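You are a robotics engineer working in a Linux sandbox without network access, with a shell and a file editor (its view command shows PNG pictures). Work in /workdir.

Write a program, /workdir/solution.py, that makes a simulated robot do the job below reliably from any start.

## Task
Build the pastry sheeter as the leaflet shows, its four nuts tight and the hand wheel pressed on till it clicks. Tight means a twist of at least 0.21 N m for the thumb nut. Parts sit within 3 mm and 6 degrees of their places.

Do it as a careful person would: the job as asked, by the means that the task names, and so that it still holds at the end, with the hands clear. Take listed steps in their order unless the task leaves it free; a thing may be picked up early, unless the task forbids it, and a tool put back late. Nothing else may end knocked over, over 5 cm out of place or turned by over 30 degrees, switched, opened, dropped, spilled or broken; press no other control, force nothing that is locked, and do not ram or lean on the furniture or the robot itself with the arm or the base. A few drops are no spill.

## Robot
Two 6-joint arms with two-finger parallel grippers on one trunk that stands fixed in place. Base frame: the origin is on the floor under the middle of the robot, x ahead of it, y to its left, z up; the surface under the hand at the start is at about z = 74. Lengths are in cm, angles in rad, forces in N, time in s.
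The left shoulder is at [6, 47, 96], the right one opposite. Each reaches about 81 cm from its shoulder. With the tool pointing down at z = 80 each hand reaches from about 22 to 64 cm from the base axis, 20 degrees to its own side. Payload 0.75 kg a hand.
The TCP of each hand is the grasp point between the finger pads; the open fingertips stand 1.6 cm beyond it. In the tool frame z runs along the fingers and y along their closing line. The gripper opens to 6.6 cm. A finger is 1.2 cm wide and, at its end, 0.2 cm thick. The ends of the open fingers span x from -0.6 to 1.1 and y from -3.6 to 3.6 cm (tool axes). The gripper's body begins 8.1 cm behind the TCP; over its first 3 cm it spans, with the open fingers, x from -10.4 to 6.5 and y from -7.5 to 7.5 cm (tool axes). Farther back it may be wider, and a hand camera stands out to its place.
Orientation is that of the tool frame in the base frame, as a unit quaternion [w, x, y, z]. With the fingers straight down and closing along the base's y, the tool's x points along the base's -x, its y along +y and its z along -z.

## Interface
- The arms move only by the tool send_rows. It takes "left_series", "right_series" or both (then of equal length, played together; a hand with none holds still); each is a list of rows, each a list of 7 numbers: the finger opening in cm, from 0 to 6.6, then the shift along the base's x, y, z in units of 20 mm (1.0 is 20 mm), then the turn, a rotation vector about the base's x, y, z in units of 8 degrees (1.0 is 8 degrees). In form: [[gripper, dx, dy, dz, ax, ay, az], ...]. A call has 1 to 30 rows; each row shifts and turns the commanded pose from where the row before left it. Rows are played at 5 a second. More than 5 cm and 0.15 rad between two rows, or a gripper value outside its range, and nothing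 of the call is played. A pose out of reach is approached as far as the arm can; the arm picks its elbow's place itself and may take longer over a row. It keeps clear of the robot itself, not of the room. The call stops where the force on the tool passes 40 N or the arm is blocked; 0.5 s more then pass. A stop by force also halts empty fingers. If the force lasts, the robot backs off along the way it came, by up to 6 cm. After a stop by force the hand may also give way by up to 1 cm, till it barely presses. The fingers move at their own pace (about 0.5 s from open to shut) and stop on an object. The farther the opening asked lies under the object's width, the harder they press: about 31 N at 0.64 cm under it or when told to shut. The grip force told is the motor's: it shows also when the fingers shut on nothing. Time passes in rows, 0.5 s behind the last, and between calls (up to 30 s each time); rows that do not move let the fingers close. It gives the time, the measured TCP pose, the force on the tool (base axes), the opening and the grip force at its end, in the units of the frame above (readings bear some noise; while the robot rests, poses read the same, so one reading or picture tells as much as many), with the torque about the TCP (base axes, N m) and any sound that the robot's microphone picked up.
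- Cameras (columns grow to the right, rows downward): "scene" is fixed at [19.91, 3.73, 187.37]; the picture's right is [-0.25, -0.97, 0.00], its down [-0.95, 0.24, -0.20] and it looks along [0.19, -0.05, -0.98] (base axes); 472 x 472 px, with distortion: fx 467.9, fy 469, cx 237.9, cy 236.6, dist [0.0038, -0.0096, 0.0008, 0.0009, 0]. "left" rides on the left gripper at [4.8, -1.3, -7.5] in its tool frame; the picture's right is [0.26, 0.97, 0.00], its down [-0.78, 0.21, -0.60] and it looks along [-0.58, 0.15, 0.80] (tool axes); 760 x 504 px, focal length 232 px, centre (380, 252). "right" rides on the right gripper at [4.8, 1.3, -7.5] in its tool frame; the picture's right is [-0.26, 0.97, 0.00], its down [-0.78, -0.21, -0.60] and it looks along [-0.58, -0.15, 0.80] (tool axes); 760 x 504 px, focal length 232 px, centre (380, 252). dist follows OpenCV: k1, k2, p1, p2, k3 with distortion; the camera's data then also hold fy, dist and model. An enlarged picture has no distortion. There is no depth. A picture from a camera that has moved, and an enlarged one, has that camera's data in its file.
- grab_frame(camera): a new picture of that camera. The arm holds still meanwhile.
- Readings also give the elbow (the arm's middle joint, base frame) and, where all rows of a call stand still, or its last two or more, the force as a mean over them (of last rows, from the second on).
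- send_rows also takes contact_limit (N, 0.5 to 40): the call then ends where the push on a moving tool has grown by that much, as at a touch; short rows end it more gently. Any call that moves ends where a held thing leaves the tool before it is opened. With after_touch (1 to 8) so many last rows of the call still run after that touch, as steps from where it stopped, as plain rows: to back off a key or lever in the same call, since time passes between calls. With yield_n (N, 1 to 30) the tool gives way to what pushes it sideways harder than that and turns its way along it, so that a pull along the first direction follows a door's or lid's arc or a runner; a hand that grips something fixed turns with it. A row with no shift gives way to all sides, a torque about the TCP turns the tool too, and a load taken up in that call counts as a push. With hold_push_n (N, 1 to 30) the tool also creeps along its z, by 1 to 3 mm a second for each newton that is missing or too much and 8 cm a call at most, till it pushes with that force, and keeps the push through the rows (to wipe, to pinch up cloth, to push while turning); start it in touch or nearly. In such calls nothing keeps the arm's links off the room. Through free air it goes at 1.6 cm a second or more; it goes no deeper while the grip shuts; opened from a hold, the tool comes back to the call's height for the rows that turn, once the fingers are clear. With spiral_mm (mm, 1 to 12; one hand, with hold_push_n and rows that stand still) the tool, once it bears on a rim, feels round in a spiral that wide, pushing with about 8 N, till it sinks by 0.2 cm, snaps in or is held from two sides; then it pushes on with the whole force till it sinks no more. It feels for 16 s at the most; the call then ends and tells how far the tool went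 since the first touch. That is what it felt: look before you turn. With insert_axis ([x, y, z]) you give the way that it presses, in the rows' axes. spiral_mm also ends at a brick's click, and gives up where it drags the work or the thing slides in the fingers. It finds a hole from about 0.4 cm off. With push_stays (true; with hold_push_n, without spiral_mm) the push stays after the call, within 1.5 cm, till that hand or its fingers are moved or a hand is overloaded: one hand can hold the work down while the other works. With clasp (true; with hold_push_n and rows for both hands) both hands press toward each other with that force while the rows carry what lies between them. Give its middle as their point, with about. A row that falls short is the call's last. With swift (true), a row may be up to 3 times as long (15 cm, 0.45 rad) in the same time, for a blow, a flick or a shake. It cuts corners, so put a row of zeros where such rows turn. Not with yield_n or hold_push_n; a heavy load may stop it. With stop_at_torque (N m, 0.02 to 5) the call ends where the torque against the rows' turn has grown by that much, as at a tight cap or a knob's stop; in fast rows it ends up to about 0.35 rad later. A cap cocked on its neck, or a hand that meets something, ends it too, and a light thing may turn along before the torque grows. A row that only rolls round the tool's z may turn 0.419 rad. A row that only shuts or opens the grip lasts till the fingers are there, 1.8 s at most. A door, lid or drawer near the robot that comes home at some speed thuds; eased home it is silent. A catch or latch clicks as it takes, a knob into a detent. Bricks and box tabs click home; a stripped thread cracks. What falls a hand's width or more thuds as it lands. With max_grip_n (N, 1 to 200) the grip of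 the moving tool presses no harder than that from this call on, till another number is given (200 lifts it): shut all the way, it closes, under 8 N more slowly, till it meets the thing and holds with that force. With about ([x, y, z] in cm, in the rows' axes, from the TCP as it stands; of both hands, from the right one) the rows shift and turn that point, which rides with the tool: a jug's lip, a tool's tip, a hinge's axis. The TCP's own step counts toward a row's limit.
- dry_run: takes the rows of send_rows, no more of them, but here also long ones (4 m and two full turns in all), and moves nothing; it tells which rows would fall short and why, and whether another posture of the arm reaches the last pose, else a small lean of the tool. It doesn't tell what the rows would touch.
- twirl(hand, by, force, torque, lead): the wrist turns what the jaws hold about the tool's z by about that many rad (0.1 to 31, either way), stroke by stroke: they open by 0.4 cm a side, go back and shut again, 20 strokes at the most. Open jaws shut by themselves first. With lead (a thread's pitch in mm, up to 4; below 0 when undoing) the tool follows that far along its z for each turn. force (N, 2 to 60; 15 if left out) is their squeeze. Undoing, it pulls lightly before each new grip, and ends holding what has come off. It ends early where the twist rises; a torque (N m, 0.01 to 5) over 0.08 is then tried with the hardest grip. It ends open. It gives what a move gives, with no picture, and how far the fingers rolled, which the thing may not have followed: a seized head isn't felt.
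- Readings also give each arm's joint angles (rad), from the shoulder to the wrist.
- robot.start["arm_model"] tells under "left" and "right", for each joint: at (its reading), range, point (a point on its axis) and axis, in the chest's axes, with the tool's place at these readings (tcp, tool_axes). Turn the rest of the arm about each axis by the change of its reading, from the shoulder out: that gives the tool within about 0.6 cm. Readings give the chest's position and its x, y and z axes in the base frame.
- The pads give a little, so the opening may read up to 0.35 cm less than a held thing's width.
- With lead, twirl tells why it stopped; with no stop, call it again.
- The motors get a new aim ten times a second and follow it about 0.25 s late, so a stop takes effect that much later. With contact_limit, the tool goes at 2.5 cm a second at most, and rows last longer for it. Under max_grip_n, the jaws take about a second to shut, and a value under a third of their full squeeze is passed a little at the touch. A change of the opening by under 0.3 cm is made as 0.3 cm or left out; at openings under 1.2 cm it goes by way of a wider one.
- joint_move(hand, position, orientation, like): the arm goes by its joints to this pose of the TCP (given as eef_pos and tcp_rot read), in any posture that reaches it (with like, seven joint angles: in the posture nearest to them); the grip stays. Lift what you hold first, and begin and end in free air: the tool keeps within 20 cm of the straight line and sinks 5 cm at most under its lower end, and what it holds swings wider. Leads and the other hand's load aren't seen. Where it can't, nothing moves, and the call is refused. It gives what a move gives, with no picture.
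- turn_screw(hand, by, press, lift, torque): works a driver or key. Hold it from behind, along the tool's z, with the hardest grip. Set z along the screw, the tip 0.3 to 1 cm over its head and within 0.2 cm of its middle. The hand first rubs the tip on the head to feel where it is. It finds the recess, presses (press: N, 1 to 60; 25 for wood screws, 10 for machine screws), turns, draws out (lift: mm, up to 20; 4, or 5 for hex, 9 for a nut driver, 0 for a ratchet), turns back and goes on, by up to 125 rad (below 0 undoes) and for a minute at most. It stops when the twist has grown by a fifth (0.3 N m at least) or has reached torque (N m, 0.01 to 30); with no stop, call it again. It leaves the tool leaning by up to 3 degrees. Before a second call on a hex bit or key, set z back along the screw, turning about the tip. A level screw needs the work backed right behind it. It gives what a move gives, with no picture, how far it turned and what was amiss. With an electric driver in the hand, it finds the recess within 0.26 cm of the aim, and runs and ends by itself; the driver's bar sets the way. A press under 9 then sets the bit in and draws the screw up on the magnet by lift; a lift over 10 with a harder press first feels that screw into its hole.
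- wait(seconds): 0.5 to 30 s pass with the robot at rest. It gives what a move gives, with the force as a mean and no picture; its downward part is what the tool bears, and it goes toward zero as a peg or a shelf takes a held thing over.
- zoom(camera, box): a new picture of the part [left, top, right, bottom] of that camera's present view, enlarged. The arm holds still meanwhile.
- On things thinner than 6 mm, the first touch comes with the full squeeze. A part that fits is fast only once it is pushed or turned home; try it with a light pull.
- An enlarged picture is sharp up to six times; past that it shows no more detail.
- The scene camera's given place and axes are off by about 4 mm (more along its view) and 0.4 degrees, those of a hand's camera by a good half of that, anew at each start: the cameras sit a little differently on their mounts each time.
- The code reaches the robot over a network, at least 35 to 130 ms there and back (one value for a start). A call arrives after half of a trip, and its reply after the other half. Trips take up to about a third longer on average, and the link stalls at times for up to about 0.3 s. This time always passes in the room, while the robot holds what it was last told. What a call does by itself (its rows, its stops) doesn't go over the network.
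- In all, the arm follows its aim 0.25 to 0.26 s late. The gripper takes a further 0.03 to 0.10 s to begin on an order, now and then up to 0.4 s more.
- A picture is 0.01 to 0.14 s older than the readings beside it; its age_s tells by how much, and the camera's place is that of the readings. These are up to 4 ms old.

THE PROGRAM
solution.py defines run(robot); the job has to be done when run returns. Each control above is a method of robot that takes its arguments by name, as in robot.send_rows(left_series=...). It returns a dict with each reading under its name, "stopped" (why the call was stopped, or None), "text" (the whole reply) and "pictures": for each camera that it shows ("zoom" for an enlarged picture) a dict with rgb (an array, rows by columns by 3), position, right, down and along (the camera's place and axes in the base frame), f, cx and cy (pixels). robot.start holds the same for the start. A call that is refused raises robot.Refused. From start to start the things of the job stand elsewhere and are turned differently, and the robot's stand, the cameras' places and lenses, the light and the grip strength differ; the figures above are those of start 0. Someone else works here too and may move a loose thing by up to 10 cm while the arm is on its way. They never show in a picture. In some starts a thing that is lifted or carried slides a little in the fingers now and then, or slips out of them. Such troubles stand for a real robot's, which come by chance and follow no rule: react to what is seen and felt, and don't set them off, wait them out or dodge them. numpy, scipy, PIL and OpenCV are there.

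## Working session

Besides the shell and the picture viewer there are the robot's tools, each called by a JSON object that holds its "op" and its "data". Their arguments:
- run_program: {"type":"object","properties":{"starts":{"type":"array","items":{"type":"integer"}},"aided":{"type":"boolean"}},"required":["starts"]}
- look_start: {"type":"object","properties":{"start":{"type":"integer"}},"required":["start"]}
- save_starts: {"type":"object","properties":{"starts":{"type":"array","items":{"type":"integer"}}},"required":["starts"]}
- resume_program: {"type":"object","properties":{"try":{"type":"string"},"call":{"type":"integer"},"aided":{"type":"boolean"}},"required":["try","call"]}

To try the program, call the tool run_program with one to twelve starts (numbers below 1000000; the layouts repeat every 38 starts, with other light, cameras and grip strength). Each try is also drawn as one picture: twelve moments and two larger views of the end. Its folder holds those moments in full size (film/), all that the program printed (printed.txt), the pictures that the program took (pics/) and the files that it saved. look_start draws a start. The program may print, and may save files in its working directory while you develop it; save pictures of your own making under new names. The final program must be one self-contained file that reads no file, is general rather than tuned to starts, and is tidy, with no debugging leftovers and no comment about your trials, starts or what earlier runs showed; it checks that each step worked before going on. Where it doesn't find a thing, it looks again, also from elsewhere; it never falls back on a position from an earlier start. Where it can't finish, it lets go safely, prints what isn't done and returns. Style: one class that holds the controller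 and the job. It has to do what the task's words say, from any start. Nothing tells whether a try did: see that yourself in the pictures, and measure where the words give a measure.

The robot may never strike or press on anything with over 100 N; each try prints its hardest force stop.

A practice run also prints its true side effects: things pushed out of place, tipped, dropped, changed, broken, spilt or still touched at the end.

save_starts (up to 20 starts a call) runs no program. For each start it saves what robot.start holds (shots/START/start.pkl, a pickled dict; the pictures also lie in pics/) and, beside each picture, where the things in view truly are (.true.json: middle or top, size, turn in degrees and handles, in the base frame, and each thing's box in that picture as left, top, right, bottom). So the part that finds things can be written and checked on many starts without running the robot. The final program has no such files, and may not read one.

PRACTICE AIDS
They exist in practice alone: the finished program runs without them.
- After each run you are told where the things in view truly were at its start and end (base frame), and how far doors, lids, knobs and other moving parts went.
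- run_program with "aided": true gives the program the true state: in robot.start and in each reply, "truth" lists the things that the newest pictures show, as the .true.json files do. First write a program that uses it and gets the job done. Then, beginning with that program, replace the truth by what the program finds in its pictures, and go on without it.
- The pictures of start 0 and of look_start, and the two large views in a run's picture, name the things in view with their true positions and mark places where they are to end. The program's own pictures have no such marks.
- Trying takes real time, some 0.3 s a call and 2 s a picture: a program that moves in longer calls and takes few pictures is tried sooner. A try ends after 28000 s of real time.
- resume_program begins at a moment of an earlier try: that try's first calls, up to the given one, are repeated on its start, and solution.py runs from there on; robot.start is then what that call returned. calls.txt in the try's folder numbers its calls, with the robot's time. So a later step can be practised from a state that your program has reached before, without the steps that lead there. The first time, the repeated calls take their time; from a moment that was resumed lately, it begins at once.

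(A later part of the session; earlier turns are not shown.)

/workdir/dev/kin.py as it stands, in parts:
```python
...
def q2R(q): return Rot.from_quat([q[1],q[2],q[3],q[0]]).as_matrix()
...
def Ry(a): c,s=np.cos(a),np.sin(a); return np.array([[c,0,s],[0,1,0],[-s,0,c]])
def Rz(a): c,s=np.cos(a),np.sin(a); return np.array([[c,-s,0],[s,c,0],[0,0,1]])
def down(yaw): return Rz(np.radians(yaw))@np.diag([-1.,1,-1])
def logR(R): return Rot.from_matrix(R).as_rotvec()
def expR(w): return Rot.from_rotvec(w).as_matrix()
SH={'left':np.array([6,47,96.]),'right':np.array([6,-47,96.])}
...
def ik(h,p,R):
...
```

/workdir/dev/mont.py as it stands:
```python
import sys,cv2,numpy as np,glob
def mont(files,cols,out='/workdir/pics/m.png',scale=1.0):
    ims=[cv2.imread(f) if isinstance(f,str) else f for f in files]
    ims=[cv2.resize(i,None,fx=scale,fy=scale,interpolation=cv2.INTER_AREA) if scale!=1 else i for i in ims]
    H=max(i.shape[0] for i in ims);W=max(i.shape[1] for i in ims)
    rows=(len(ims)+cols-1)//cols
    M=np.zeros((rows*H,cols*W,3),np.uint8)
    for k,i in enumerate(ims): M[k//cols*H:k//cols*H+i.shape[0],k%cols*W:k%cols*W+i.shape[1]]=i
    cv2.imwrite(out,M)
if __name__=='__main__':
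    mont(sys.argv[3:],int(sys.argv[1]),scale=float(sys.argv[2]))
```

View /workdir/pics/m.png

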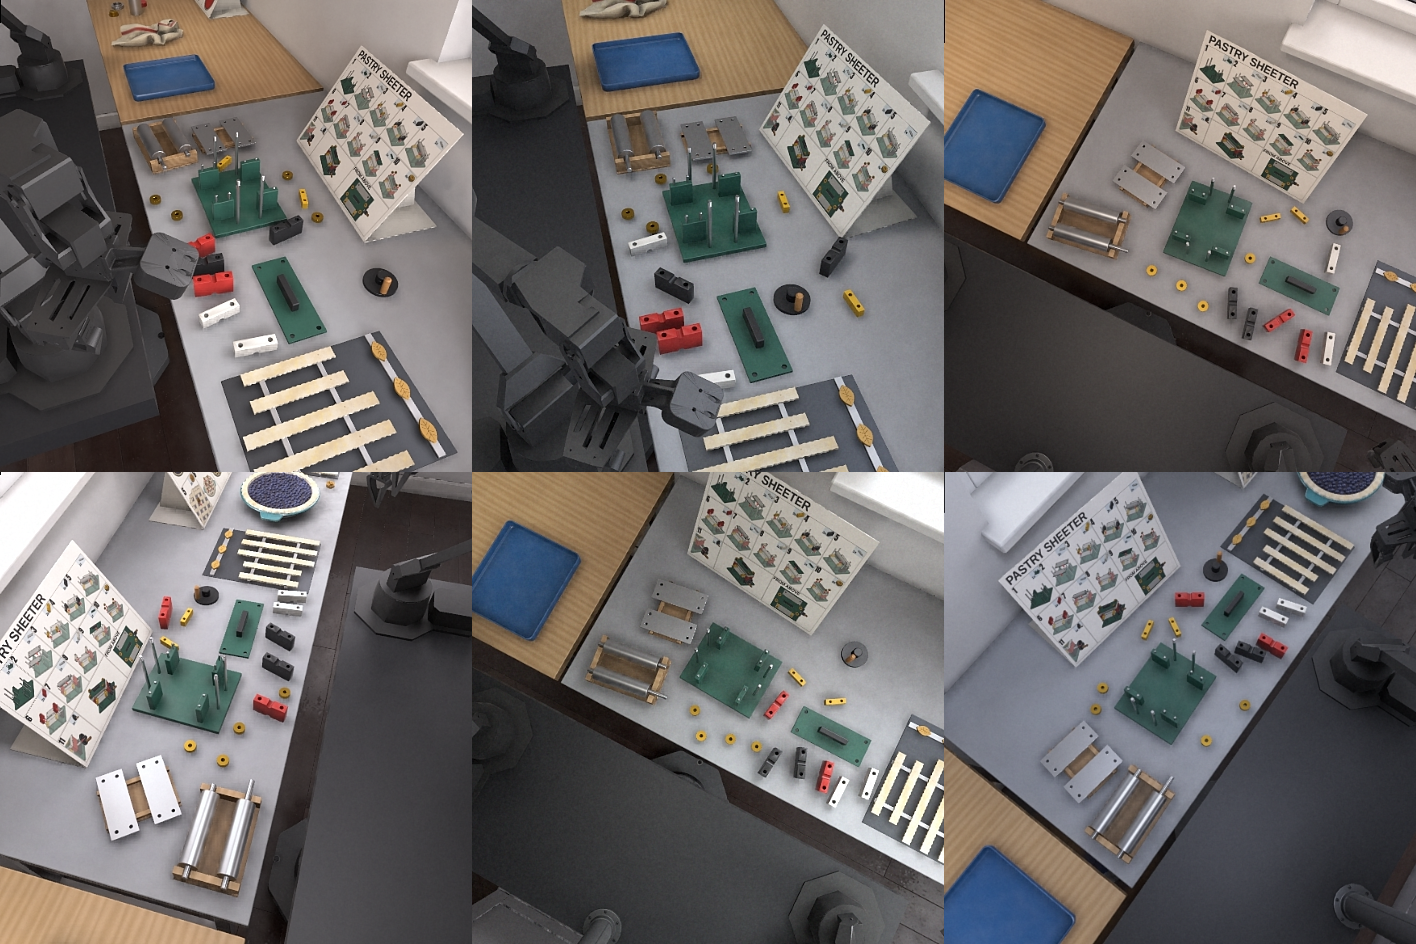

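```bash
cd /workdir; cat > dev/exp.py <<'E'
from kin import *
import cv2, pickle, time, os
class X:
    def __init__(s,robot):
        s.robot=robot; s.r=robot.start; s.cmd={h:s.pose(h) for h in SH}; s.g={h:s.r[h+'_grip_width'] for h in SH}; s.n=0
    def pose(s,h): return np.array(s.r[h+'_eef_pos']),q2R(s.r[h+'_tcp_rot'])
    def send(s,h,rows,quiet=True,**k):
        r=s.robot.send_rows(**{h+'_series':[[float(x) for x in w] for w in rows]},**k); s.r=r
        p,R=s.cmd[h]
        for w in rows:
            p=p+2*np.array(w[1:4]); R=expR(np.radians(8*np.array(w[4:7])))@R
        s.cmd[h]=(p,R); pm,Rm=s.pose(h)
        if r['stopped']: s.cmd[h]=(pm,Rm); print('STOPPED',r['stopped'])
        if not quiet: print(r['clock'],'cmd',p,'err',pm-p,np.degrees(logR(Rm@R.T)),'F',r[h+'_wrist_force'],'w',r[h+'_grip_width'],r[h+'_gripper_force'])
        return r
    def go(s,h,p,R=None,step=4,**k):
        p0,R0=s.cmd[h]
        if R is None: R=R0
        d=np.array(p)-p0; w=logR(R@R0.T)
        n=int(max(np.linalg.norm(d)/step,np.linalg.norm(w)/0.14))+1
        while n>0:
            m=min(n,30); r=s.send(h,[[s.g[h],*(d/n/2),*(np.degrees(w)/n/8)]]*m,**k); d=d*(n-m)/n; w=w*(n-m)/n; n-=m
            if r['stopped']: break
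        return r
    def grip(s,h,g,**k):
        s.g[h]=g; return s.send(h,[[g,0,0,0,0,0,0]]*2,**k)
    def snap(s,h,name,P=None,rad=None):
        c=s.robot.grab_frame(camera=h)['pictures'][h]; out=[c]
        if P is not None:
            d=np.array(P)-c['position']; z=d@c['along']
            u,v=c['cx']+c['f']*(d@c['right'])/z, c['cy']+c['f']*(d@c['down'])/z
            H,W=c['rgb'].shape[:2]; hh=min(c['f']*rad/z,H/2); hw=hh*W/H
            u=np.clip(u,hw,W-hw); v=np.clip(v,hh,H-hh)
            out.append(s.robot.zoom(camera=h,box=[int(u-hw),int(v-hh),int(u+hw),int(v+hh)])['pictures']['zoom'])
        cv2.imwrite(name+'.png',out[-1]['rgb'][:,:,::-1])
        pickle.dump(dict(pics=out,r={k:v for k,v in s.r.items() if k!='pictures'}),open(name+'.pkl','wb'))
    def view(s,h,name,P,dist,rad,yaw,pitch=0):
        # tool yawed, pitched (camera tilts outward), P seen 15 deg off the tool axis
        R=down(yaw)@Ry(np.radians(-pitch))
        cam=np.array([4.8,-1.3 if h=='left' else 1.15,-7.5]); v=np.array([-np.sin(.2),0,np.cos(.2)])
        p=np.array(P)-R@(cam+v*dist)
        if ik(h,p,R) is None: print('unreachable',name,p); return
        p0=s.cmd[h][0]; s.go(h,[p0[0],p0[1],max(p0[2],94)]); s.go(h,[p[0],p[1],max(p[2],94)],R); s.go(h,p,R); s.send(h,[[s.g[h],0,0,0,0,0,0]]*2)
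        s.snap(h,name,P,rad)
E
cat > solution.py <<'E'
import sys; sys.path.insert(0,'/workdir/dev')
from exp import *
def run(robot):
    x=X(robot); h='right'
    x.go('left',[15,60,105],down(30))
    B=[41.9,-16.4,80]
    for k,(yaw,pitch) in enumerate([(0,0),(0,35),(60,30),(100,45),(-60,20),(150,20)]):
        x.view(h,'base%d'%k,B,24 if pitch<25 else 27,15,yaw,pitch)
    for nm,P,rad in [('blk',[33.7,-33.5,76.1],6.5),('red',[52.4,-41.4,76.2],6.5),('wht',[30.9,-51.2,75.2],6.5),('yel',[51,-32.7,74.9],4.5),('bri',[41.8,-47.9,75],11),('nut',[25.7,-12,74.7],3),('whl',[61,-47,76],7)]:
        for k,(yaw,pitch) in enumerate([(0,0),(40,35)]):
            x.view(h,nm+str(k),P,16 if nm!='bri' else 20,rad,yaw,pitch)
    x.go(h,[30,-40,105],down(0))
    h='left'
    for nm,P,rad in [('rol',[30,12,77],12),('bed',[43.6,11.5,75.4],10)]:
        for k,(yaw,pitch) in enumerate([(0,0),(-90,25),(-30,35)]):
            x.view(h,nm+str(k),P,20,rad,yaw,pitch)
E
```

```text
(no output)
```

{"op": "run_program", "data": {"starts": [12]}}

```text
start 12: the program ran to its end; ended at 157 s after 158 calls; force stops 0; side effects: none; picture: runs/006_start12/film.png
truly, at the start (base frame, cm): sheeter base middle [41.9, -16.4, 81.1], turned -87.0 degrees; black bearing block middle [33.7, -33.5, 76.1], turned -96.0 degrees; black bearing block middle [30.1, -38.4, 76.1], turned -77.0 degrees; red bearing block middle [26.4, -43.2, 76.2], turned -85.0 degrees; red bearing block middle [52.4, -41.4, 76.2], turned 127.0 degrees; white bearing block middle [30.9, -51.2, 75.2], turned -81.0 degrees; white bearing block middle [28.5, -56.6, 75.2], turned -74.0 degrees; long-axle roller middle [26.7, 11.8, 77.0], turned -178.0 degrees; short-axle roller middle [34.2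, 13.6, 77.0], turned -178.0 degrees; steel dough bed middle [43.6, 11.5, 75.4], turned -99.0 degrees; yellow dough guide middle [51.0, -32.7, 74.9], turned -119.0 degrees; steel dough bed middle [52.5, 10.2, 75.4], turned -99.0 degrees; yellow dough guide middle [56.6, -27.7, 74.9], turned -165.0 degrees; bridge plate middle [41.8, -47.9, 75.5], turned -90.0 degrees; thumb nut middle [25.7, -12.0, 74.7], turned -107.0 degrees; thumb nut middle [55.9, -7.4, 74.7], turned -14.0 degrees
truly, at the end (base frame, cm): sheeter base middle [41.9, -16.4, 81.1], turned -87.0 degrees; black bearing block middle [33.7, -33.5, 76.1], turned -96.0 degrees; black bearing block middle [30.1, -38.4, 76.1], turned -77.0 degrees; red bearing block middle [26.4, -43.2, 76.2], turned -85.0 degrees; red bearing block middle [52.4, -41.4, 76.2], turned 127.0 degrees; white bearing block middle [30.9, -51.2, 75.2], turned -81.0 degrees; white bearing block middle [28.5, -56.6, 75.2], turned -74.0 degrees; long-axle roller middle [26.7, 11.8, 77.0], turned -178.0 degrees; short-axle roller middle [34.2, 13.6, 77.0], turned -178.0 degrees; steel dough bed middle [43.6, 11.5, 75.4], turned -99.0 degrees; yellow dough guide middle [51.0, -32.7, 74.9], turned -119.0 degrees; steel dough bed middle [52.5, 10.2, 75.4], turned -99.0 degrees; yellow dough guide middle [56.6, -27.7, 74.9], turned -165.0 degrees; bridge plate middle [41.8, -47.9, 75.5], turned -90.0 degrees; thumb nut middle [25.7, -12.0, 74.7], turned -107.0 degrees; thumb nut middle [55.9, -7.4, 74.7], turned -14.0 degrees
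```

```bash
cd /workdir; python3 dev/mont.py 2 1 runs/006_start12/base?.png
```

```text
(no output)
```

View /workdir/pics/m.png

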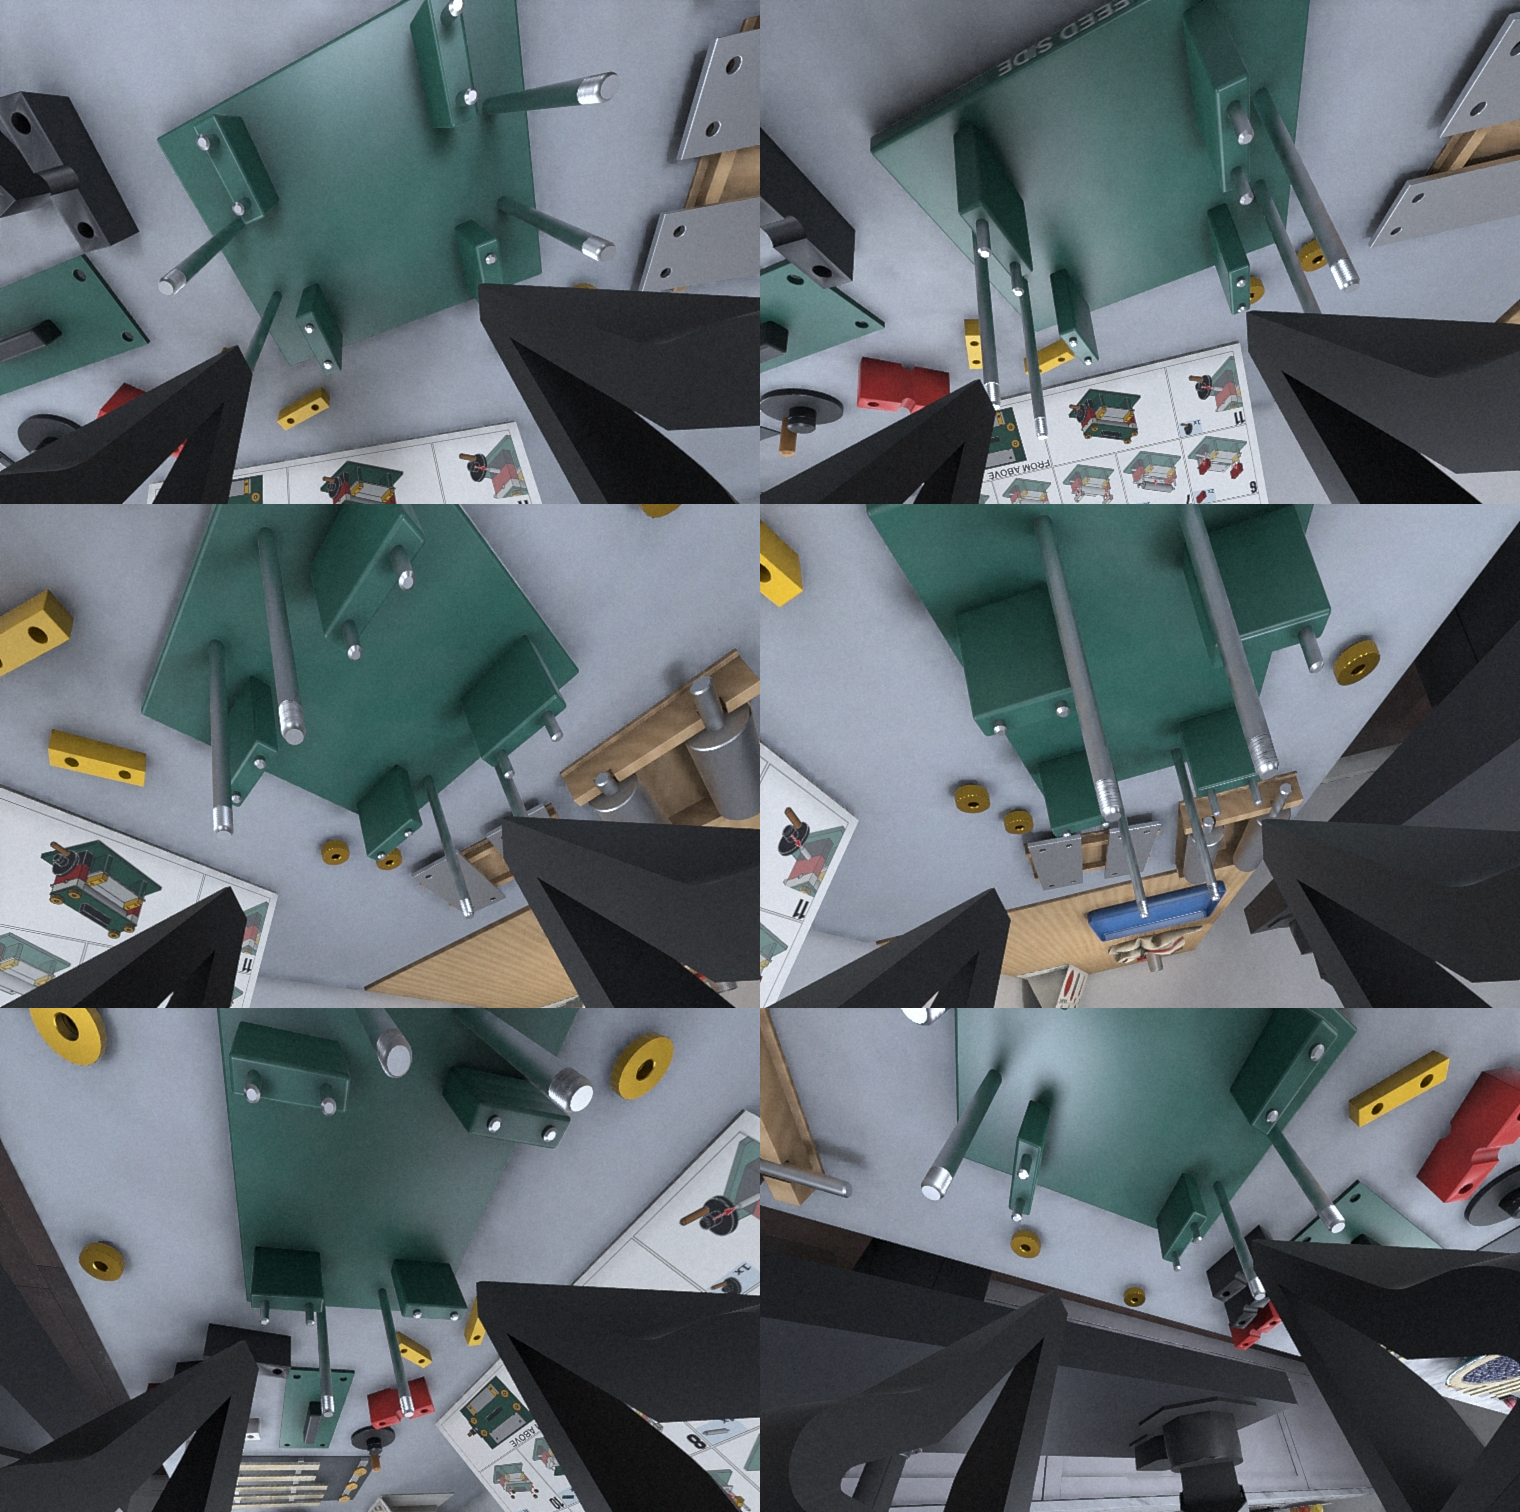

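```bash
cd /workdir; python3 dev/mont.py 3 0.66 runs/006_start12/{blk,red,wht,yel,bri,nut,whl}?.png runs/006_start12/rol[12].png runs/006_start12/bed[01].png
```

```text
(no output)
```

View /workdir/pics/m.png

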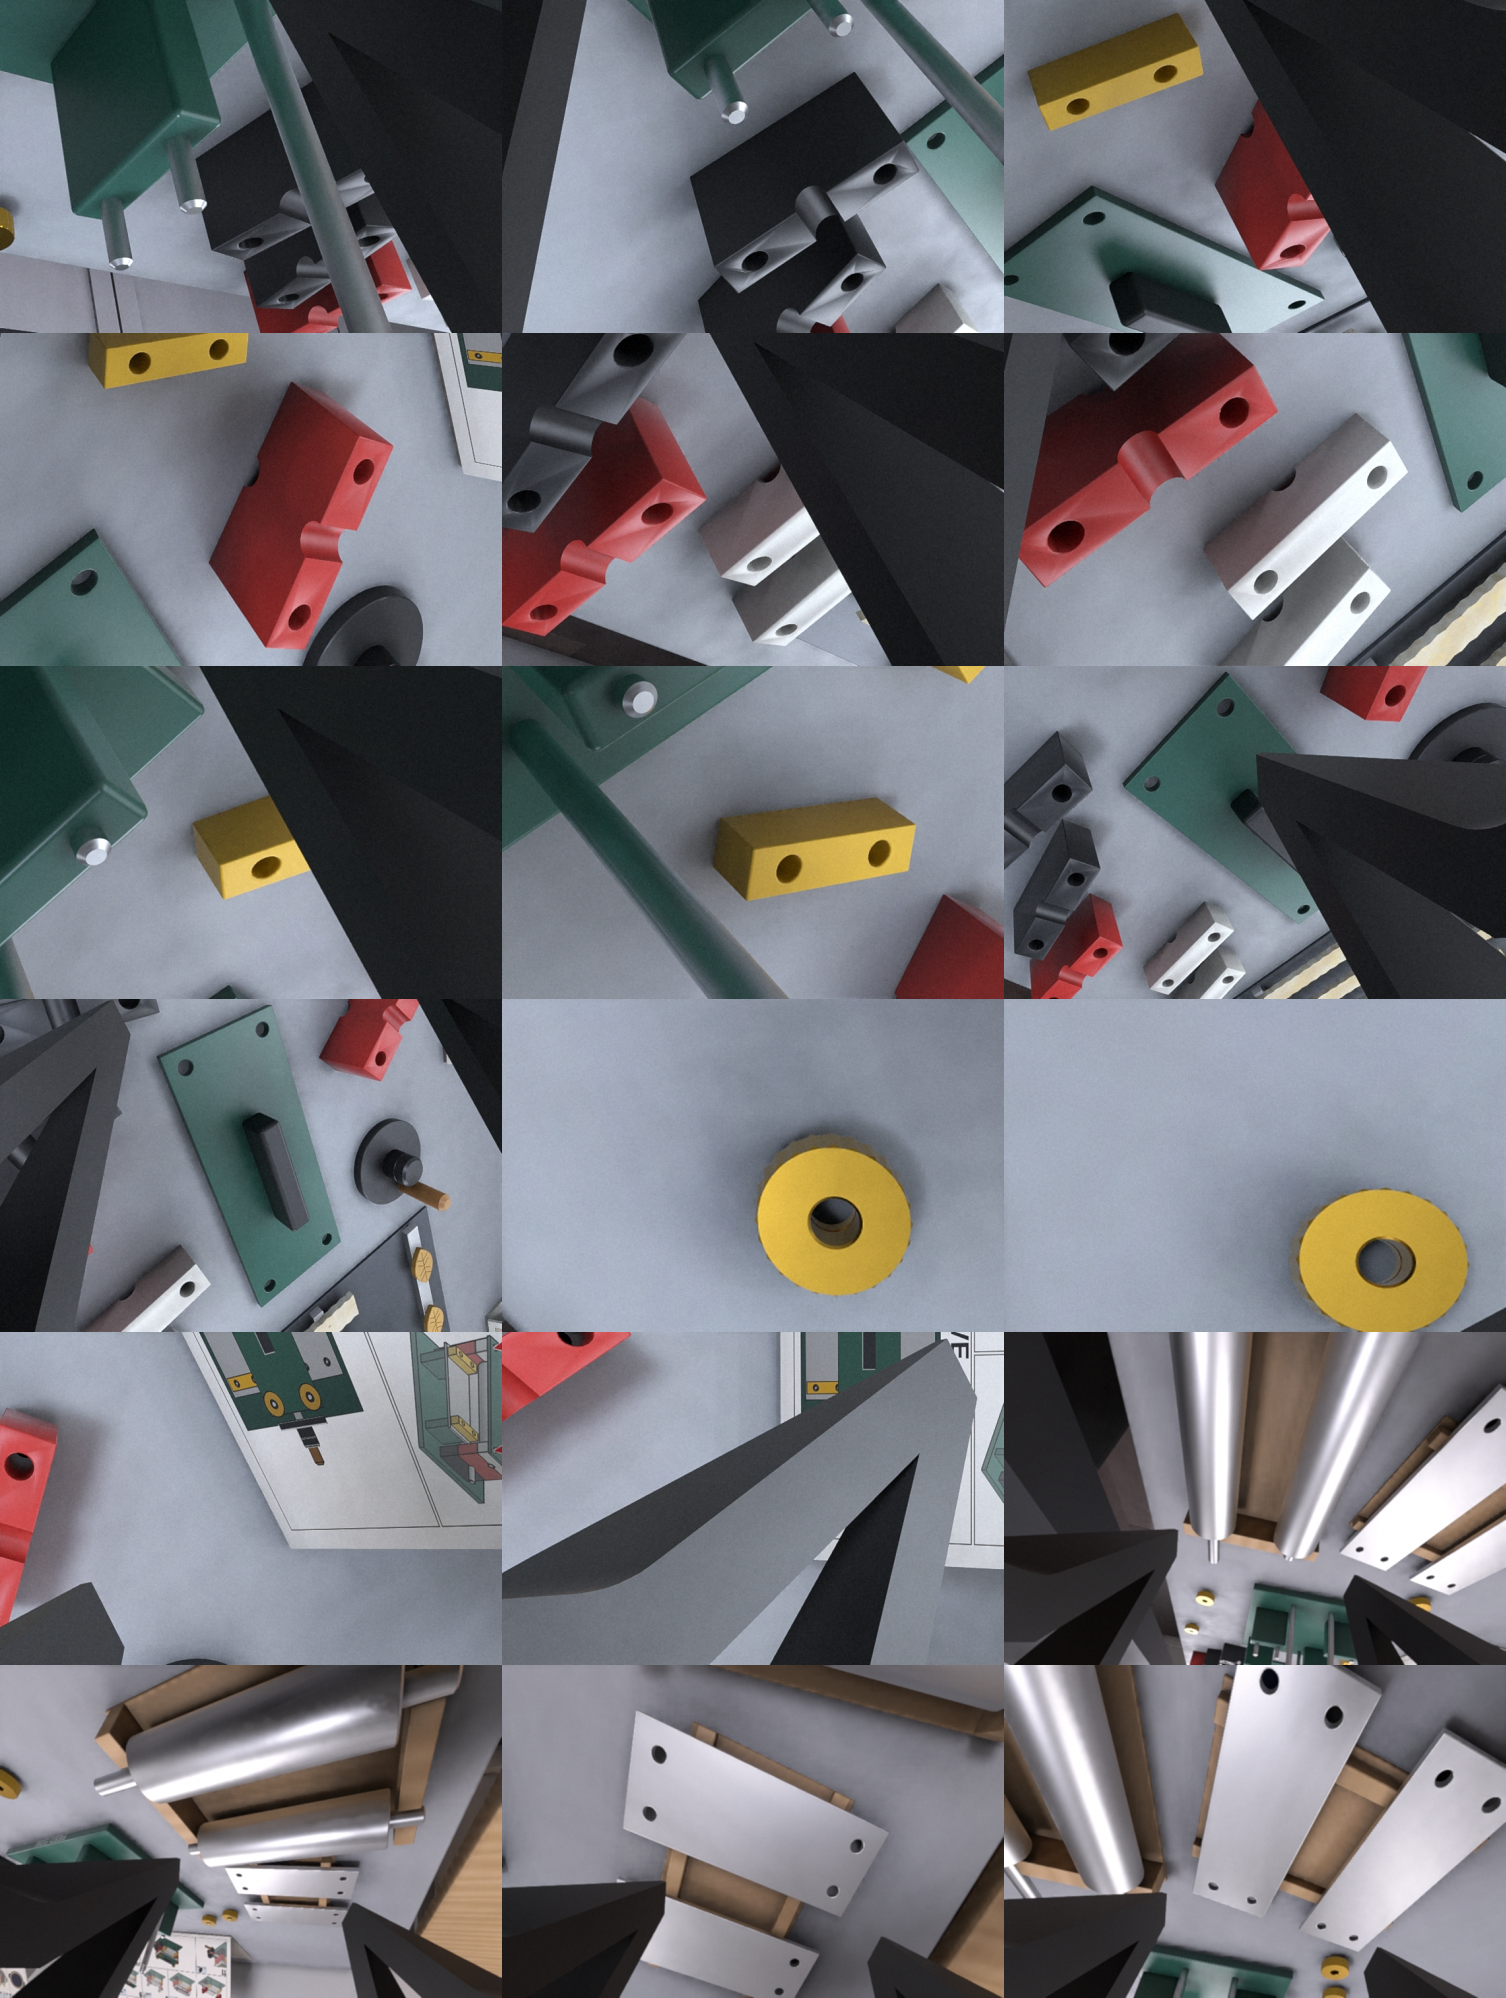

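```bash
cd /workdir; cat > dev/vis.py <<'E'
import numpy as np, cv2
from kin import *

def frame(R=None, p=(0,0,0)):
    T=np.eye(4); T[:3,3]=p
    if R is not None: T[:3,:3]=R
    return T
def inv(T): return frame(T[:3,:3].T, -T[:3,:3].T@T[:3,3])
def apply(T,P): return np.asarray(P,float)@T[:3,:3].T+T[:3,3]
def flat(x,y,z,yaw): return frame(Rz(yaw),(x,y,z))

class Shape:
    def __init__(s,step):
        s.step=step; s.P=np.zeros((0,3)); s.T=np.zeros((0,3)); s.r=np.zeros(0); s.w=np.zeros(0); s.solids=[]
    def add(s,P,T,r=0.,w=1.):
        s.P=np.vstack([s.P,P]); s.T=np.vstack([s.T,np.broadcast_to(T,P.shape)]); s.r=np.r_[s.r,np.full(len(P),r)]; s.w=np.r_[s.w,np.full(len(P),w)]
    def line(s,a,b,r=0.,w=1.):
        a,b=np.array(a,float),np.array(b,float); L=np.linalg.norm(b-a); n=max(1,int(L/s.step+.371))
        s.add(a+np.outer((np.arange(n)+.5)/n,b-a),(b-a)/L,r,w)
    def ring(s,c,axis,r,a0=0,a1=2*np.pi,w=1.):
        n=int(max(16/6.28,r/s.step)*(a1-a0)+.371); a=a0+(np.arange(n)+.5)/n*(a1-a0)
        u,v=np.eye(3)[(axis+1)%3],np.eye(3)[(axis+2)%3]
        s.add(np.array(c)+r*(np.outer(np.cos(a),u)+np.outer(np.sin(a),v)),np.outer(-np.sin(a),u)+np.outer(np.cos(a),v),w=w)
    def box(s,lo,hi,bevel=0.,w=1.):
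        lo,hi=np.minimum(lo,hi)+.3*bevel,np.maximum(lo,hi)-.3*bevel
        for k in range(3):
            for a in (lo,hi):
                for b in (lo,hi):
                    p=np.zeros(3); p[(k+1)%3]=a[(k+1)%3]; p[(k+2)%3]=b[(k+2)%3]; q=p.copy(); p[k]=lo[k]+bevel; q[k]=hi[k]-bevel
                    s.line(p,q,w=w)
        s.solid(np.vstack([np.eye(3),-np.eye(3)]),np.r_[hi,-lo])
    def solid(s,N,d):
        pl=np.c_[N,d]; s.solids.append(pl[np.arange(10)%len(pl)])
    def rod(s,c,axis,r,a,b,rims=(True,True),w=1.):
        e=np.eye(3)[axis]; c=np.array(c,float)*(1-e); u,v=np.eye(3)[(axis+1)%3],np.eye(3)[(axis+2)%3]
        for sg in (1,-1): s.line(c+a*e,c+b*e,r=sg*r,w=w)
        for on,t in zip(rims,(a,b)):
            if on: s.ring(c+t*e,axis,r,w=w)
        an=np.arange(8)*np.pi/4; N=np.vstack([np.outer(np.cos(an),u)+np.outer(np.sin(an),v),e,-e])
        s.solid(N,np.r_[N[:8]@c+.924*r,b,-a])
    def drop(s,m):
        s.P,s.T,s.r,s.w=s.P[~m],s.T[~m],s.r[~m],s.w[~m]
    def edges(s,eye):
        n=np.cross(s.T,eye-s.P); d=np.linalg.norm(n,axis=1,keepdims=True)+1e-9; n/=d
        k=np.clip(np.abs(s.r)[:,None]/d,0,1); t=np.cross(n,s.T)
        return s.P+s.r[:,None]*n*np.sqrt(1-k*k)+np.abs(s.r)[:,None]*k*t

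def placed(solids,T):
    S=np.array(solids); N=S[...,:3]@T[:3,:3].T
    return np.concatenate([N,(S[...,3]+N@T[:3,3])[...,None]],-1)
def hidden(X,S,skin=.02):
    """X in camera axes; S solids in camera axes"""
    if not len(S): return np.zeros(len(X),bool)
    a=(X@S[...,:3].reshape(-1,3).T).reshape(len(X),len(S),-1).astype(np.float32); d=(S[...,3]-skin).astype(np.float32)
    a[np.abs(a)<1e-9]=1e-9
    t=d/a
    return (np.where(a<0,t,0).max(2).clip(0)<np.where(a>0,t,1).min(2).clip(None,1)).any(1)

class View:
    def __init__(s,pic):
        s.rgb=pic['rgb']; s.f,s.cx,s.cy=pic['f'],pic['cx'],pic['cy']
        U,_,V=np.linalg.svd(np.c_[pic['right'],pic['down'],pic['along']]); s.T=frame(U@V,pic['position'])
        s.img=cv2.GaussianBlur(s.rgb.astype(np.float32),(0,0),.9); s.H,s.W=s.rgb.shape[:2]
        s.noise=max(.25,float(np.median(np.linalg.norm(s.img[:,2:]-s.img[:,:-2],axis=2))))
        s.maps={}
    def px(s,X): return X[...,:2]/np.maximum(X[...,2:],.1)*s.f+[s.cx-.5,s.cy-.5]
    def samples(s,shape,T,block=None):
        X=apply(T,shape.edges(inv(T)[:3,3])); D=shape.T@T[:3,:3].T; uv=s.px(X)
        t=s.f*(D[:,:2]-X[:,:2]*D[:,2:]/X[:,2:])/X[:,2:]; L=np.linalg.norm(t,axis=1)+1e-9
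        ok=(X[:,2]>2)&(uv[:,0]>3)&(uv[:,1]>3)&(uv[:,0]<s.W-4)&(uv[:,1]<s.H-4)&(L*X[:,2]/s.f>.15)
        S=placed(shape.solids,T)
        if block is not None: S=np.concatenate([S,block])
        i=np.flatnonzero(ok); i=i[~hidden(X[i],S)]
        n=np.c_[-t[i,1],t[i,0]]/L[i,None]
        return i,X[i],uv[i],n,L[i]*shape.step
    def peaks(s,uv,n,span,reach):
        k=np.arange(-reach-2,reach+3); t=np.c_[-n[:,1],n[:,0]]*np.clip(span/2,.7,4)[:,None]
        G=uv[:,None,None]+k[None,:,None,None]*n[:,None,None]+np.linspace(-1,1,5)[None,None,:,None]*t[:,None,None]
        v=cv2.remap(s.img,G.reshape(len(uv),-1,2).astype(np.float32),None,cv2.INTER_LINEAR,borderMode=cv2.BORDER_REPLICATE).reshape(len(uv),len(k),5,3).mean(2)
        g=np.linalg.norm(v[:,2:]-v[:,:-2],axis=2)
        a,b,c=g[:,:-2],g[:,1:-1],g[:,2:]
        top=(b>a)&(b>=c)
        d=k[2:-2]+np.where(top,.5*(a-c)/np.minimum(a-2*b+c,-1e-6),0)
        m=np.where(top,np.maximum(b-1.2*s.noise,0),0)
        return d,m/(m+4*s.noise+3)
    def field(s,tol):
        if tol not in s.maps:
            img=cv2.GaussianBlur(s.img,(0,0),.5+tol/5)
            gx,gy=cv2.Sobel(img,-1,1,0,scale=.25),cv2.Sobel(img,-1,0,1,scale=.25)
            xx,xy,yy=(gx*gx).sum(2),(gx*gy).sum(2),(gy*gy).sum(2)
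            m=np.sqrt(np.hypot(xx-yy,2*xy))*(1+tol/8); m=np.maximum(m-s.noise,0); m=m/(m+4*s.noise+6); a=.5*np.arctan2(2*xy,xx-yy)
            ker=cv2.getStructuringElement(cv2.MORPH_ELLIPSE,(2*tol+1,)*2)
            s.maps[tol]=np.stack([cv2.GaussianBlur(cv2.dilate(m*np.cos(a-k*np.pi/8)**8,ker),(0,0),.3+tol/2) for k in range(8)])
        return s.maps[tol]

def search(view,shape,T,span,turns,block=None,grid=None,keep=4):
    """T: part in camera. shifts along its own xy, turns about its z"""
    scale=view.f/T[2,3]; grid=grid or max(.15,3/scale); F=view.field(int(np.clip(round(grid*scale*.6),1,8)))
    g=np.arange(-span,span+grid/2,grid); G=np.stack(np.meshgrid(g,g),-1).reshape(-1,2)@T[:3,:2].T
    out=[]
    for a in turns:
        Ta=T@frame(Rz(a)); i,X,uv,n,_=view.samples(shape,Ta,block)
        if len(i)<10: continue
        j=np.linspace(0,len(i)-1,min(len(i),260)).astype(int); b=np.round(np.arctan2(n[j,1],n[j,0])/np.pi*8).astype(int)%8
        p=np.rint(view.px((X[j]+G[:,None]).astype(np.float32))).astype(int)
        sc=F[b,p[...,1].clip(0,view.H-1),p[...,0].clip(0,view.W-1)].mean(1).reshape(len(g),-1).astype(np.float32)
        for k in np.flatnonzero(sc>=cv2.dilate(sc,np.ones((3,3)))):
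            out.append((sc.flat[k],a,k))
    out.sort(reverse=True)
    return [(sc,frame(None,G[k])@T@frame(Rz(a))) for sc,a,k in out[:keep]]

def fit(views,shape,T0,block=None,reach=(10,5,3),prior=(.1,2.),centre=None,full=False):
    T=T0.copy(); centre=shape.P.mean(0) if centre is None else centre
    Tp=T0
    W0=np.diag([prior[0]**-2]*3+[prior[1]**-2]*3)
    for L in reach:
        C=apply(T,centre); rows=[]
        for v in views:
            i,X,uv,n,span=v.samples(shape,T,block)
            if not len(i): continue
            d,m=v.peaks(uv,n,span,L)
            a=v.f/X[:,2:]*np.c_[n,-(n*X[:,:2]).sum(1)/X[:,2]]
            rows.append((np.c_[np.cross(X-C,a),a],d,m,shape.w[i],i,a,uv,n))
        if not rows: return (T,0.,None)
        J,d,m,w,idx,a,uv,n=(np.concatenate(x) for x in zip(*rows))
        x0=np.r_[logR(Tp[:3,:3]@T[:3,:3].T),apply(Tp,centre)-C]; x=np.zeros(6)
        for sg in np.geomspace(L/2,max(.8,L/6),6):
            e=d-(J@x)[:,None]; p=m*np.exp(-.5*(e/sg)**2); tot=p.sum(1); p/=(tot+.15)[:,None]
            W=p.sum(1)*w/sg**2*.3; y=(p*d).sum(1)/(p.sum(1)+1e-9)
            H=J.T@(J*W[:,None])+W0; x=np.linalg.solve(H,J.T@(W*y)+W0@x0)
        T=frame(None,C+x[3:])@frame(expR(x[:3]))@frame(None,-C)@T
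    score=float((w*(m*np.exp(-.5*((d-(J@x)[:,None])/1.2)**2)).max(1)).sum()/w.sum())
    if full: return T,score,dict(J=J,y=y-J@x,W=W,idx=idx,a=a,uv=uv,n=n,H=H)
    return T,score,np.linalg.inv(H)

def draw(view,items,block=None):
    im=np.ascontiguousarray(view.rgb[:,:,::-1])
    for shape,T in items:
        i,X,uv,n,_=view.samples(shape,T,block)
        for p in uv: cv2.circle(im,(int(round(p[0]*8)),int(round(p[1]*8))),6,(255,0,255),-1,cv2.LINE_AA,3)
    return im
E
cat > dev/models.py <<'E'
from vis import *
BASE=dict(t=1.0,px=8.5,py=2.5,pr=.4,sx0=5.8,sx1=7.0,fy0=3.0,fy1=8.,fz=5.,ry0=3.,ry1=8.,rz=5.,gx=6.4,gy0=3.8,gy1=7.2,hy0=3.8,hy1=7.2,gz=7.,hz=5.7,gr=.3,tr=.28,ur=.2)
def base(t,px,py,pr,sx0,sx1,fy0,fy1,fz,ry0,ry1,rz,gx,gy0,gy1,hy0,hy1,gz,hz,gr,tr,ur):
    s=Shape(.4); s.box((-11,-9,0),(11,9,t),.06)
    for a in (1,-1):
        s.box((a*sx0,-fy0,t),(a*sx1,-fy1,fz),.1); s.box((a*sx0,ry0,t),(a*sx1,ry1,rz),.1)
        for b in (1,-1):
            s.rod((a*px,b*py,0),2,pr,t,14.2,(False,False)); s.ring((a*px,b*py,14.3),2,tr)
        for y,z0,z in ((-gy0,fz,gz),(-gy1,fz,gz),(hy0,rz,hz),(hy1,rz,hz)):
            s.rod((a*gx,y,0),2,gr,z0,z-.1,(False,False)); s.ring((a*gx,y,z),2,ur)
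    return s
E
python3 - <<'E'
import sys; sys.path.insert(0,'dev')
from models import *
from mont import mont
import pickle,time
ims=[]
for k in range(6):
    D=pickle.load(open(f'runs/006_start12/base{k}.pkl','rb')); v=View(D['pics'][1]); print(D['r']['right_joint angles'],v.f,v.cx,v.cy,v.noise)
    sh=base(**BASE); Tw=flat(41.9,-16.4,74,np.radians(-87)); T=inv(v.T)@Tw
    t=time.time()
    c=search(v,sh,T,3,np.radians(np.arange(-6,7,2)))
    T,sc,_=max((fit([v],sh,T,reach=(16,10,5,3)) for _,T in c),key=lambda x:x[1])
    E=Tw@inv(T)@inv(v.T)
    print(k,sc,time.time()-t,np.degrees(logR(E[:3,:3])),(Tw@inv(T))[:3,3]-v.T[:3,3])
    ims.append(draw(v,[(sh,T)]))
mont(ims[:4],2)
for n in ['blk0','blk1','red0']: print(pickle.load(open(f'runs/006_start12/{n}.pkl','rb'))['r']['right_joint angles'])
E
```

```text
[0.689, 0.387, 0.0, 1.365, -0.005, 1.4, 0.689] 368.3 354.6 400.7 2.5864968299865723
0 0.29580666191593474 0.47513365745544434 [ 0.32  0.88 -4.1 ] [ 0.66  0.84 -0.01]
[1.164, 0.019, 0.0, 2.066, -0.719, 0.951, 1.559] 408.3 349.2 440.6 2.7558438777923584
1 0.26812602288323706 0.4413721561431885 [ 2.79 -0.88 -1.64] [-1.29  0.37 -0.48]
[0.442, -0.117, 0.0, 2.136, 0.443, 0.733, -0.881] 415.3 362.1 444.7 2.690141201019287
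2 0.3219849933153967 0.43242621421813965 [ 1.18  0.74 -4.3 ] [-0.54  0.39  0.12]
[0.072, 0.36, 0.0, 1.73, 0.833, 1.293, -2.019] 409.5 364.1 445.4 2.571934223175049
3 0.30725191573100985 0.4025843143463135 [-0.75  1.62 -4.22] [-0.93 -1.46 -0.59]
[0.958, 0.532, 0.0, 1.216, -0.33, 1.566, 2.026] 354.9 357.0 386.0 2.624553680419922
4 0.2643582630404701 0.39644384384155273 [-0.62 -0.28 -3.56] [ 0.48  0.61 -0.8 ]
[0.726, 0.805, 0.0, 0.735, -0.03, 1.977, 3.037] 300.9 391.0 327.3 2.6455836296081543
5 0.30170013758294034 0.37864232063293457 [ 0.63 -1.22 -2.  ] [-0.34 -0.02 -0.19]
[0.716, 0.86, 0.0, 0.944, -0.024, 1.71, 3.037]
[0.862, 0.333, 0.0, 1.922, -0.52, 0.661, 2.976]
[0.546, 0.967, 0.0, 0.742, -0.173, 1.599, 2.702]
```

View /workdir/pics/m.png

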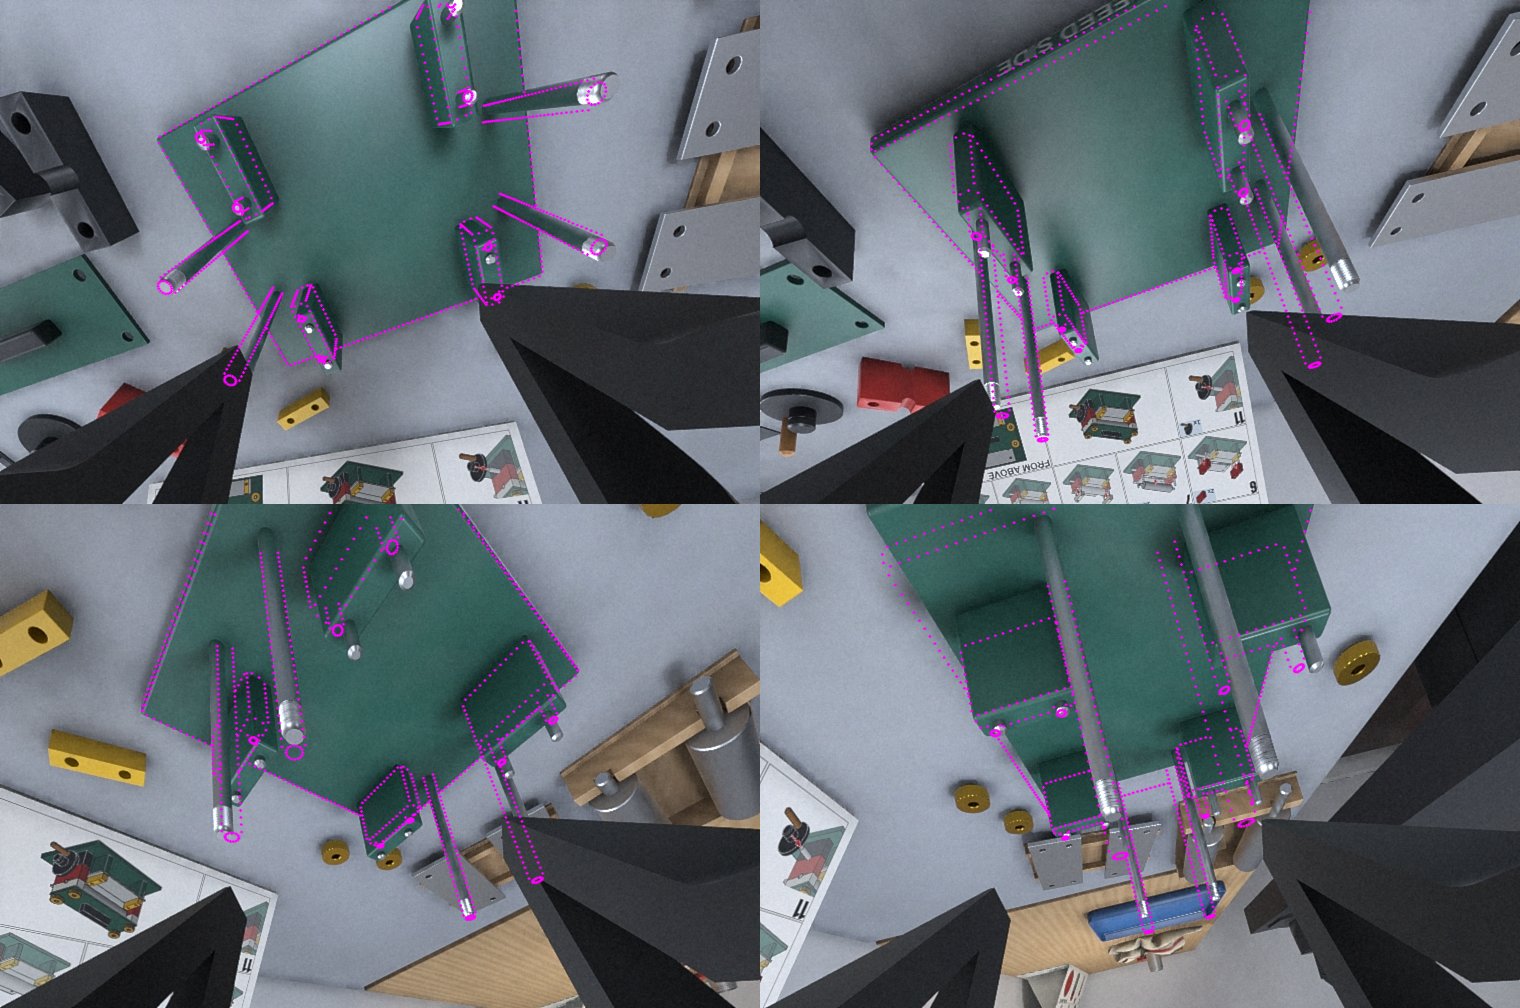

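```bash
cd /workdir; cat > dev/ba.py <<'E'
import sys; sys.path.insert(0,'dev')
from models import *
from mont import mont
import pickle,time
from scipy.optimize import least_squares
obs={0:[('c',1,-1,158,137),('c',-1,1,541,273),('c',1,1,289,364),('p',1,-1,166,288),('p',-1,-1,608,85),('p',-1,1,607,253),('g1',1,0,203,143),('g0',1,0,238,209),('g0',-1,0,472,97),('g1',-1,0,457,7),('h0',1,0,309,329),('h1',1,0,328,365),('h0',-1,0,491,260)],
1:[('c',1,-1,872,151),('p',1,1,1042,436),('p',-1,-1,1353,287),('g1',1,0,984,254),('g0',1,0,1017,292),('g1',-1,0,1246,137),('g0',-1,0,1247,201),('h0',1,0,1073,343),('h1',1,0,1087,362),('h0',-1,0,1242,283),('h1',-1,0,1242,307)],
2:[('c',1,1,142,713),('c',-1,-1,579,671),('p',1,-1,294,737),('p',1,1,224,832),('p',-1,1,468,913),('g1',1,0,406,580),('g0',1,0,354,653),('g1',-1,0,558,738),('g0',-1,0,510,774),('h0',1,0,261,764),('h1',1,0,236,800),('h0',-1,0,409,834),('h1',-1,0,381,857)],
3:[('p',1,1,1111,813),('p',1,-1,1269,771),('p',-1,1,1146,913),('p',-1,-1,1219,896),('h1',1,0,1000,729),('h0',1,0,1063,712),('g1',1,0,1316,667),('g1',-1,0,1259,802),('g0',-1,0,1217,812)]}
names=['t','px','py','gx','gy0','gy1','gz','hy0','hy1','hz']
V=[View(pickle.load(open(f'runs/006_start12/base{k}.pkl','rb'))['pics'][1]) for k in range(6)]
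Tw=flat(41.9,-16.4,74,np.radians(-87))
def pose(k,x): return inv(V[k].T)@Tw@frame(expR(x[:3]),x[3:])
def res(x):
    B=dict(zip(names,x)); r=[]
    for k,o in obs.items():
        T=pose(k,x[10+6*k:16+6*k])
        for n,a,b,u,v in o:
            P={'c':(11*a,9*b,B['t']),'p':(a*B['px'],b*B['py'],14.3),'g0':(a*B['gx'],-B['gy0'],B['gz']),'g1':(a*B['gx'],-B['gy1'],B['gz']),'h0':(a*B['gx'],B['hy0'],B['hz']),'h1':(a*B['gx'],B['hy1'],B['hz'])}[n]
            r+=list(V[k].px(apply(T,P))-[u-760*(k%2),v-504*(k//2)])
    return r
s=least_squares(res,np.r_[[BASE[n] for n in names],np.zeros(24)],loss='soft_l1')
print(dict(zip(names,s.x.round(2))),np.abs(s.fun).mean(),np.abs(s.fun).max())
BASE.update(zip(names,s.x)); Ts=[pose(k,s.x[10+6*k:16+6*k]) for k in range(4)]
pickle.dump(Ts,open('dev/Ts.pkl','wb'))
BASE.update(fy0=BASE['gy0']-1,fy1=BASE['gy1']+1,ry0=BASE['hy0']-1,ry1=BASE['hy1']+1,sx0=BASE['gx']-.7,sx1=BASE['gx']+.7,fz=BASE['gz']-2,rz=BASE['hz']-.6)
mont([draw(V[k],[(base(**BASE),Ts[k])]) for k in (2,3)],2)
E
python3 dev/ba.py
```

```text
{'t': np.float64(1.32), 'px': np.float64(8.96), 'py': np.float64(2.87), 'gx': np.float64(6.11), 'gy0': np.float64(3.99), 'gy1': np.float64(7.04), 'gz': np.float64(8.81), 'hy0': np.float64(4.12), 'hy1': np.float64(7.2), 'hz': np.float64(7.39)} 0.595309583858043 2.828963857684272
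```

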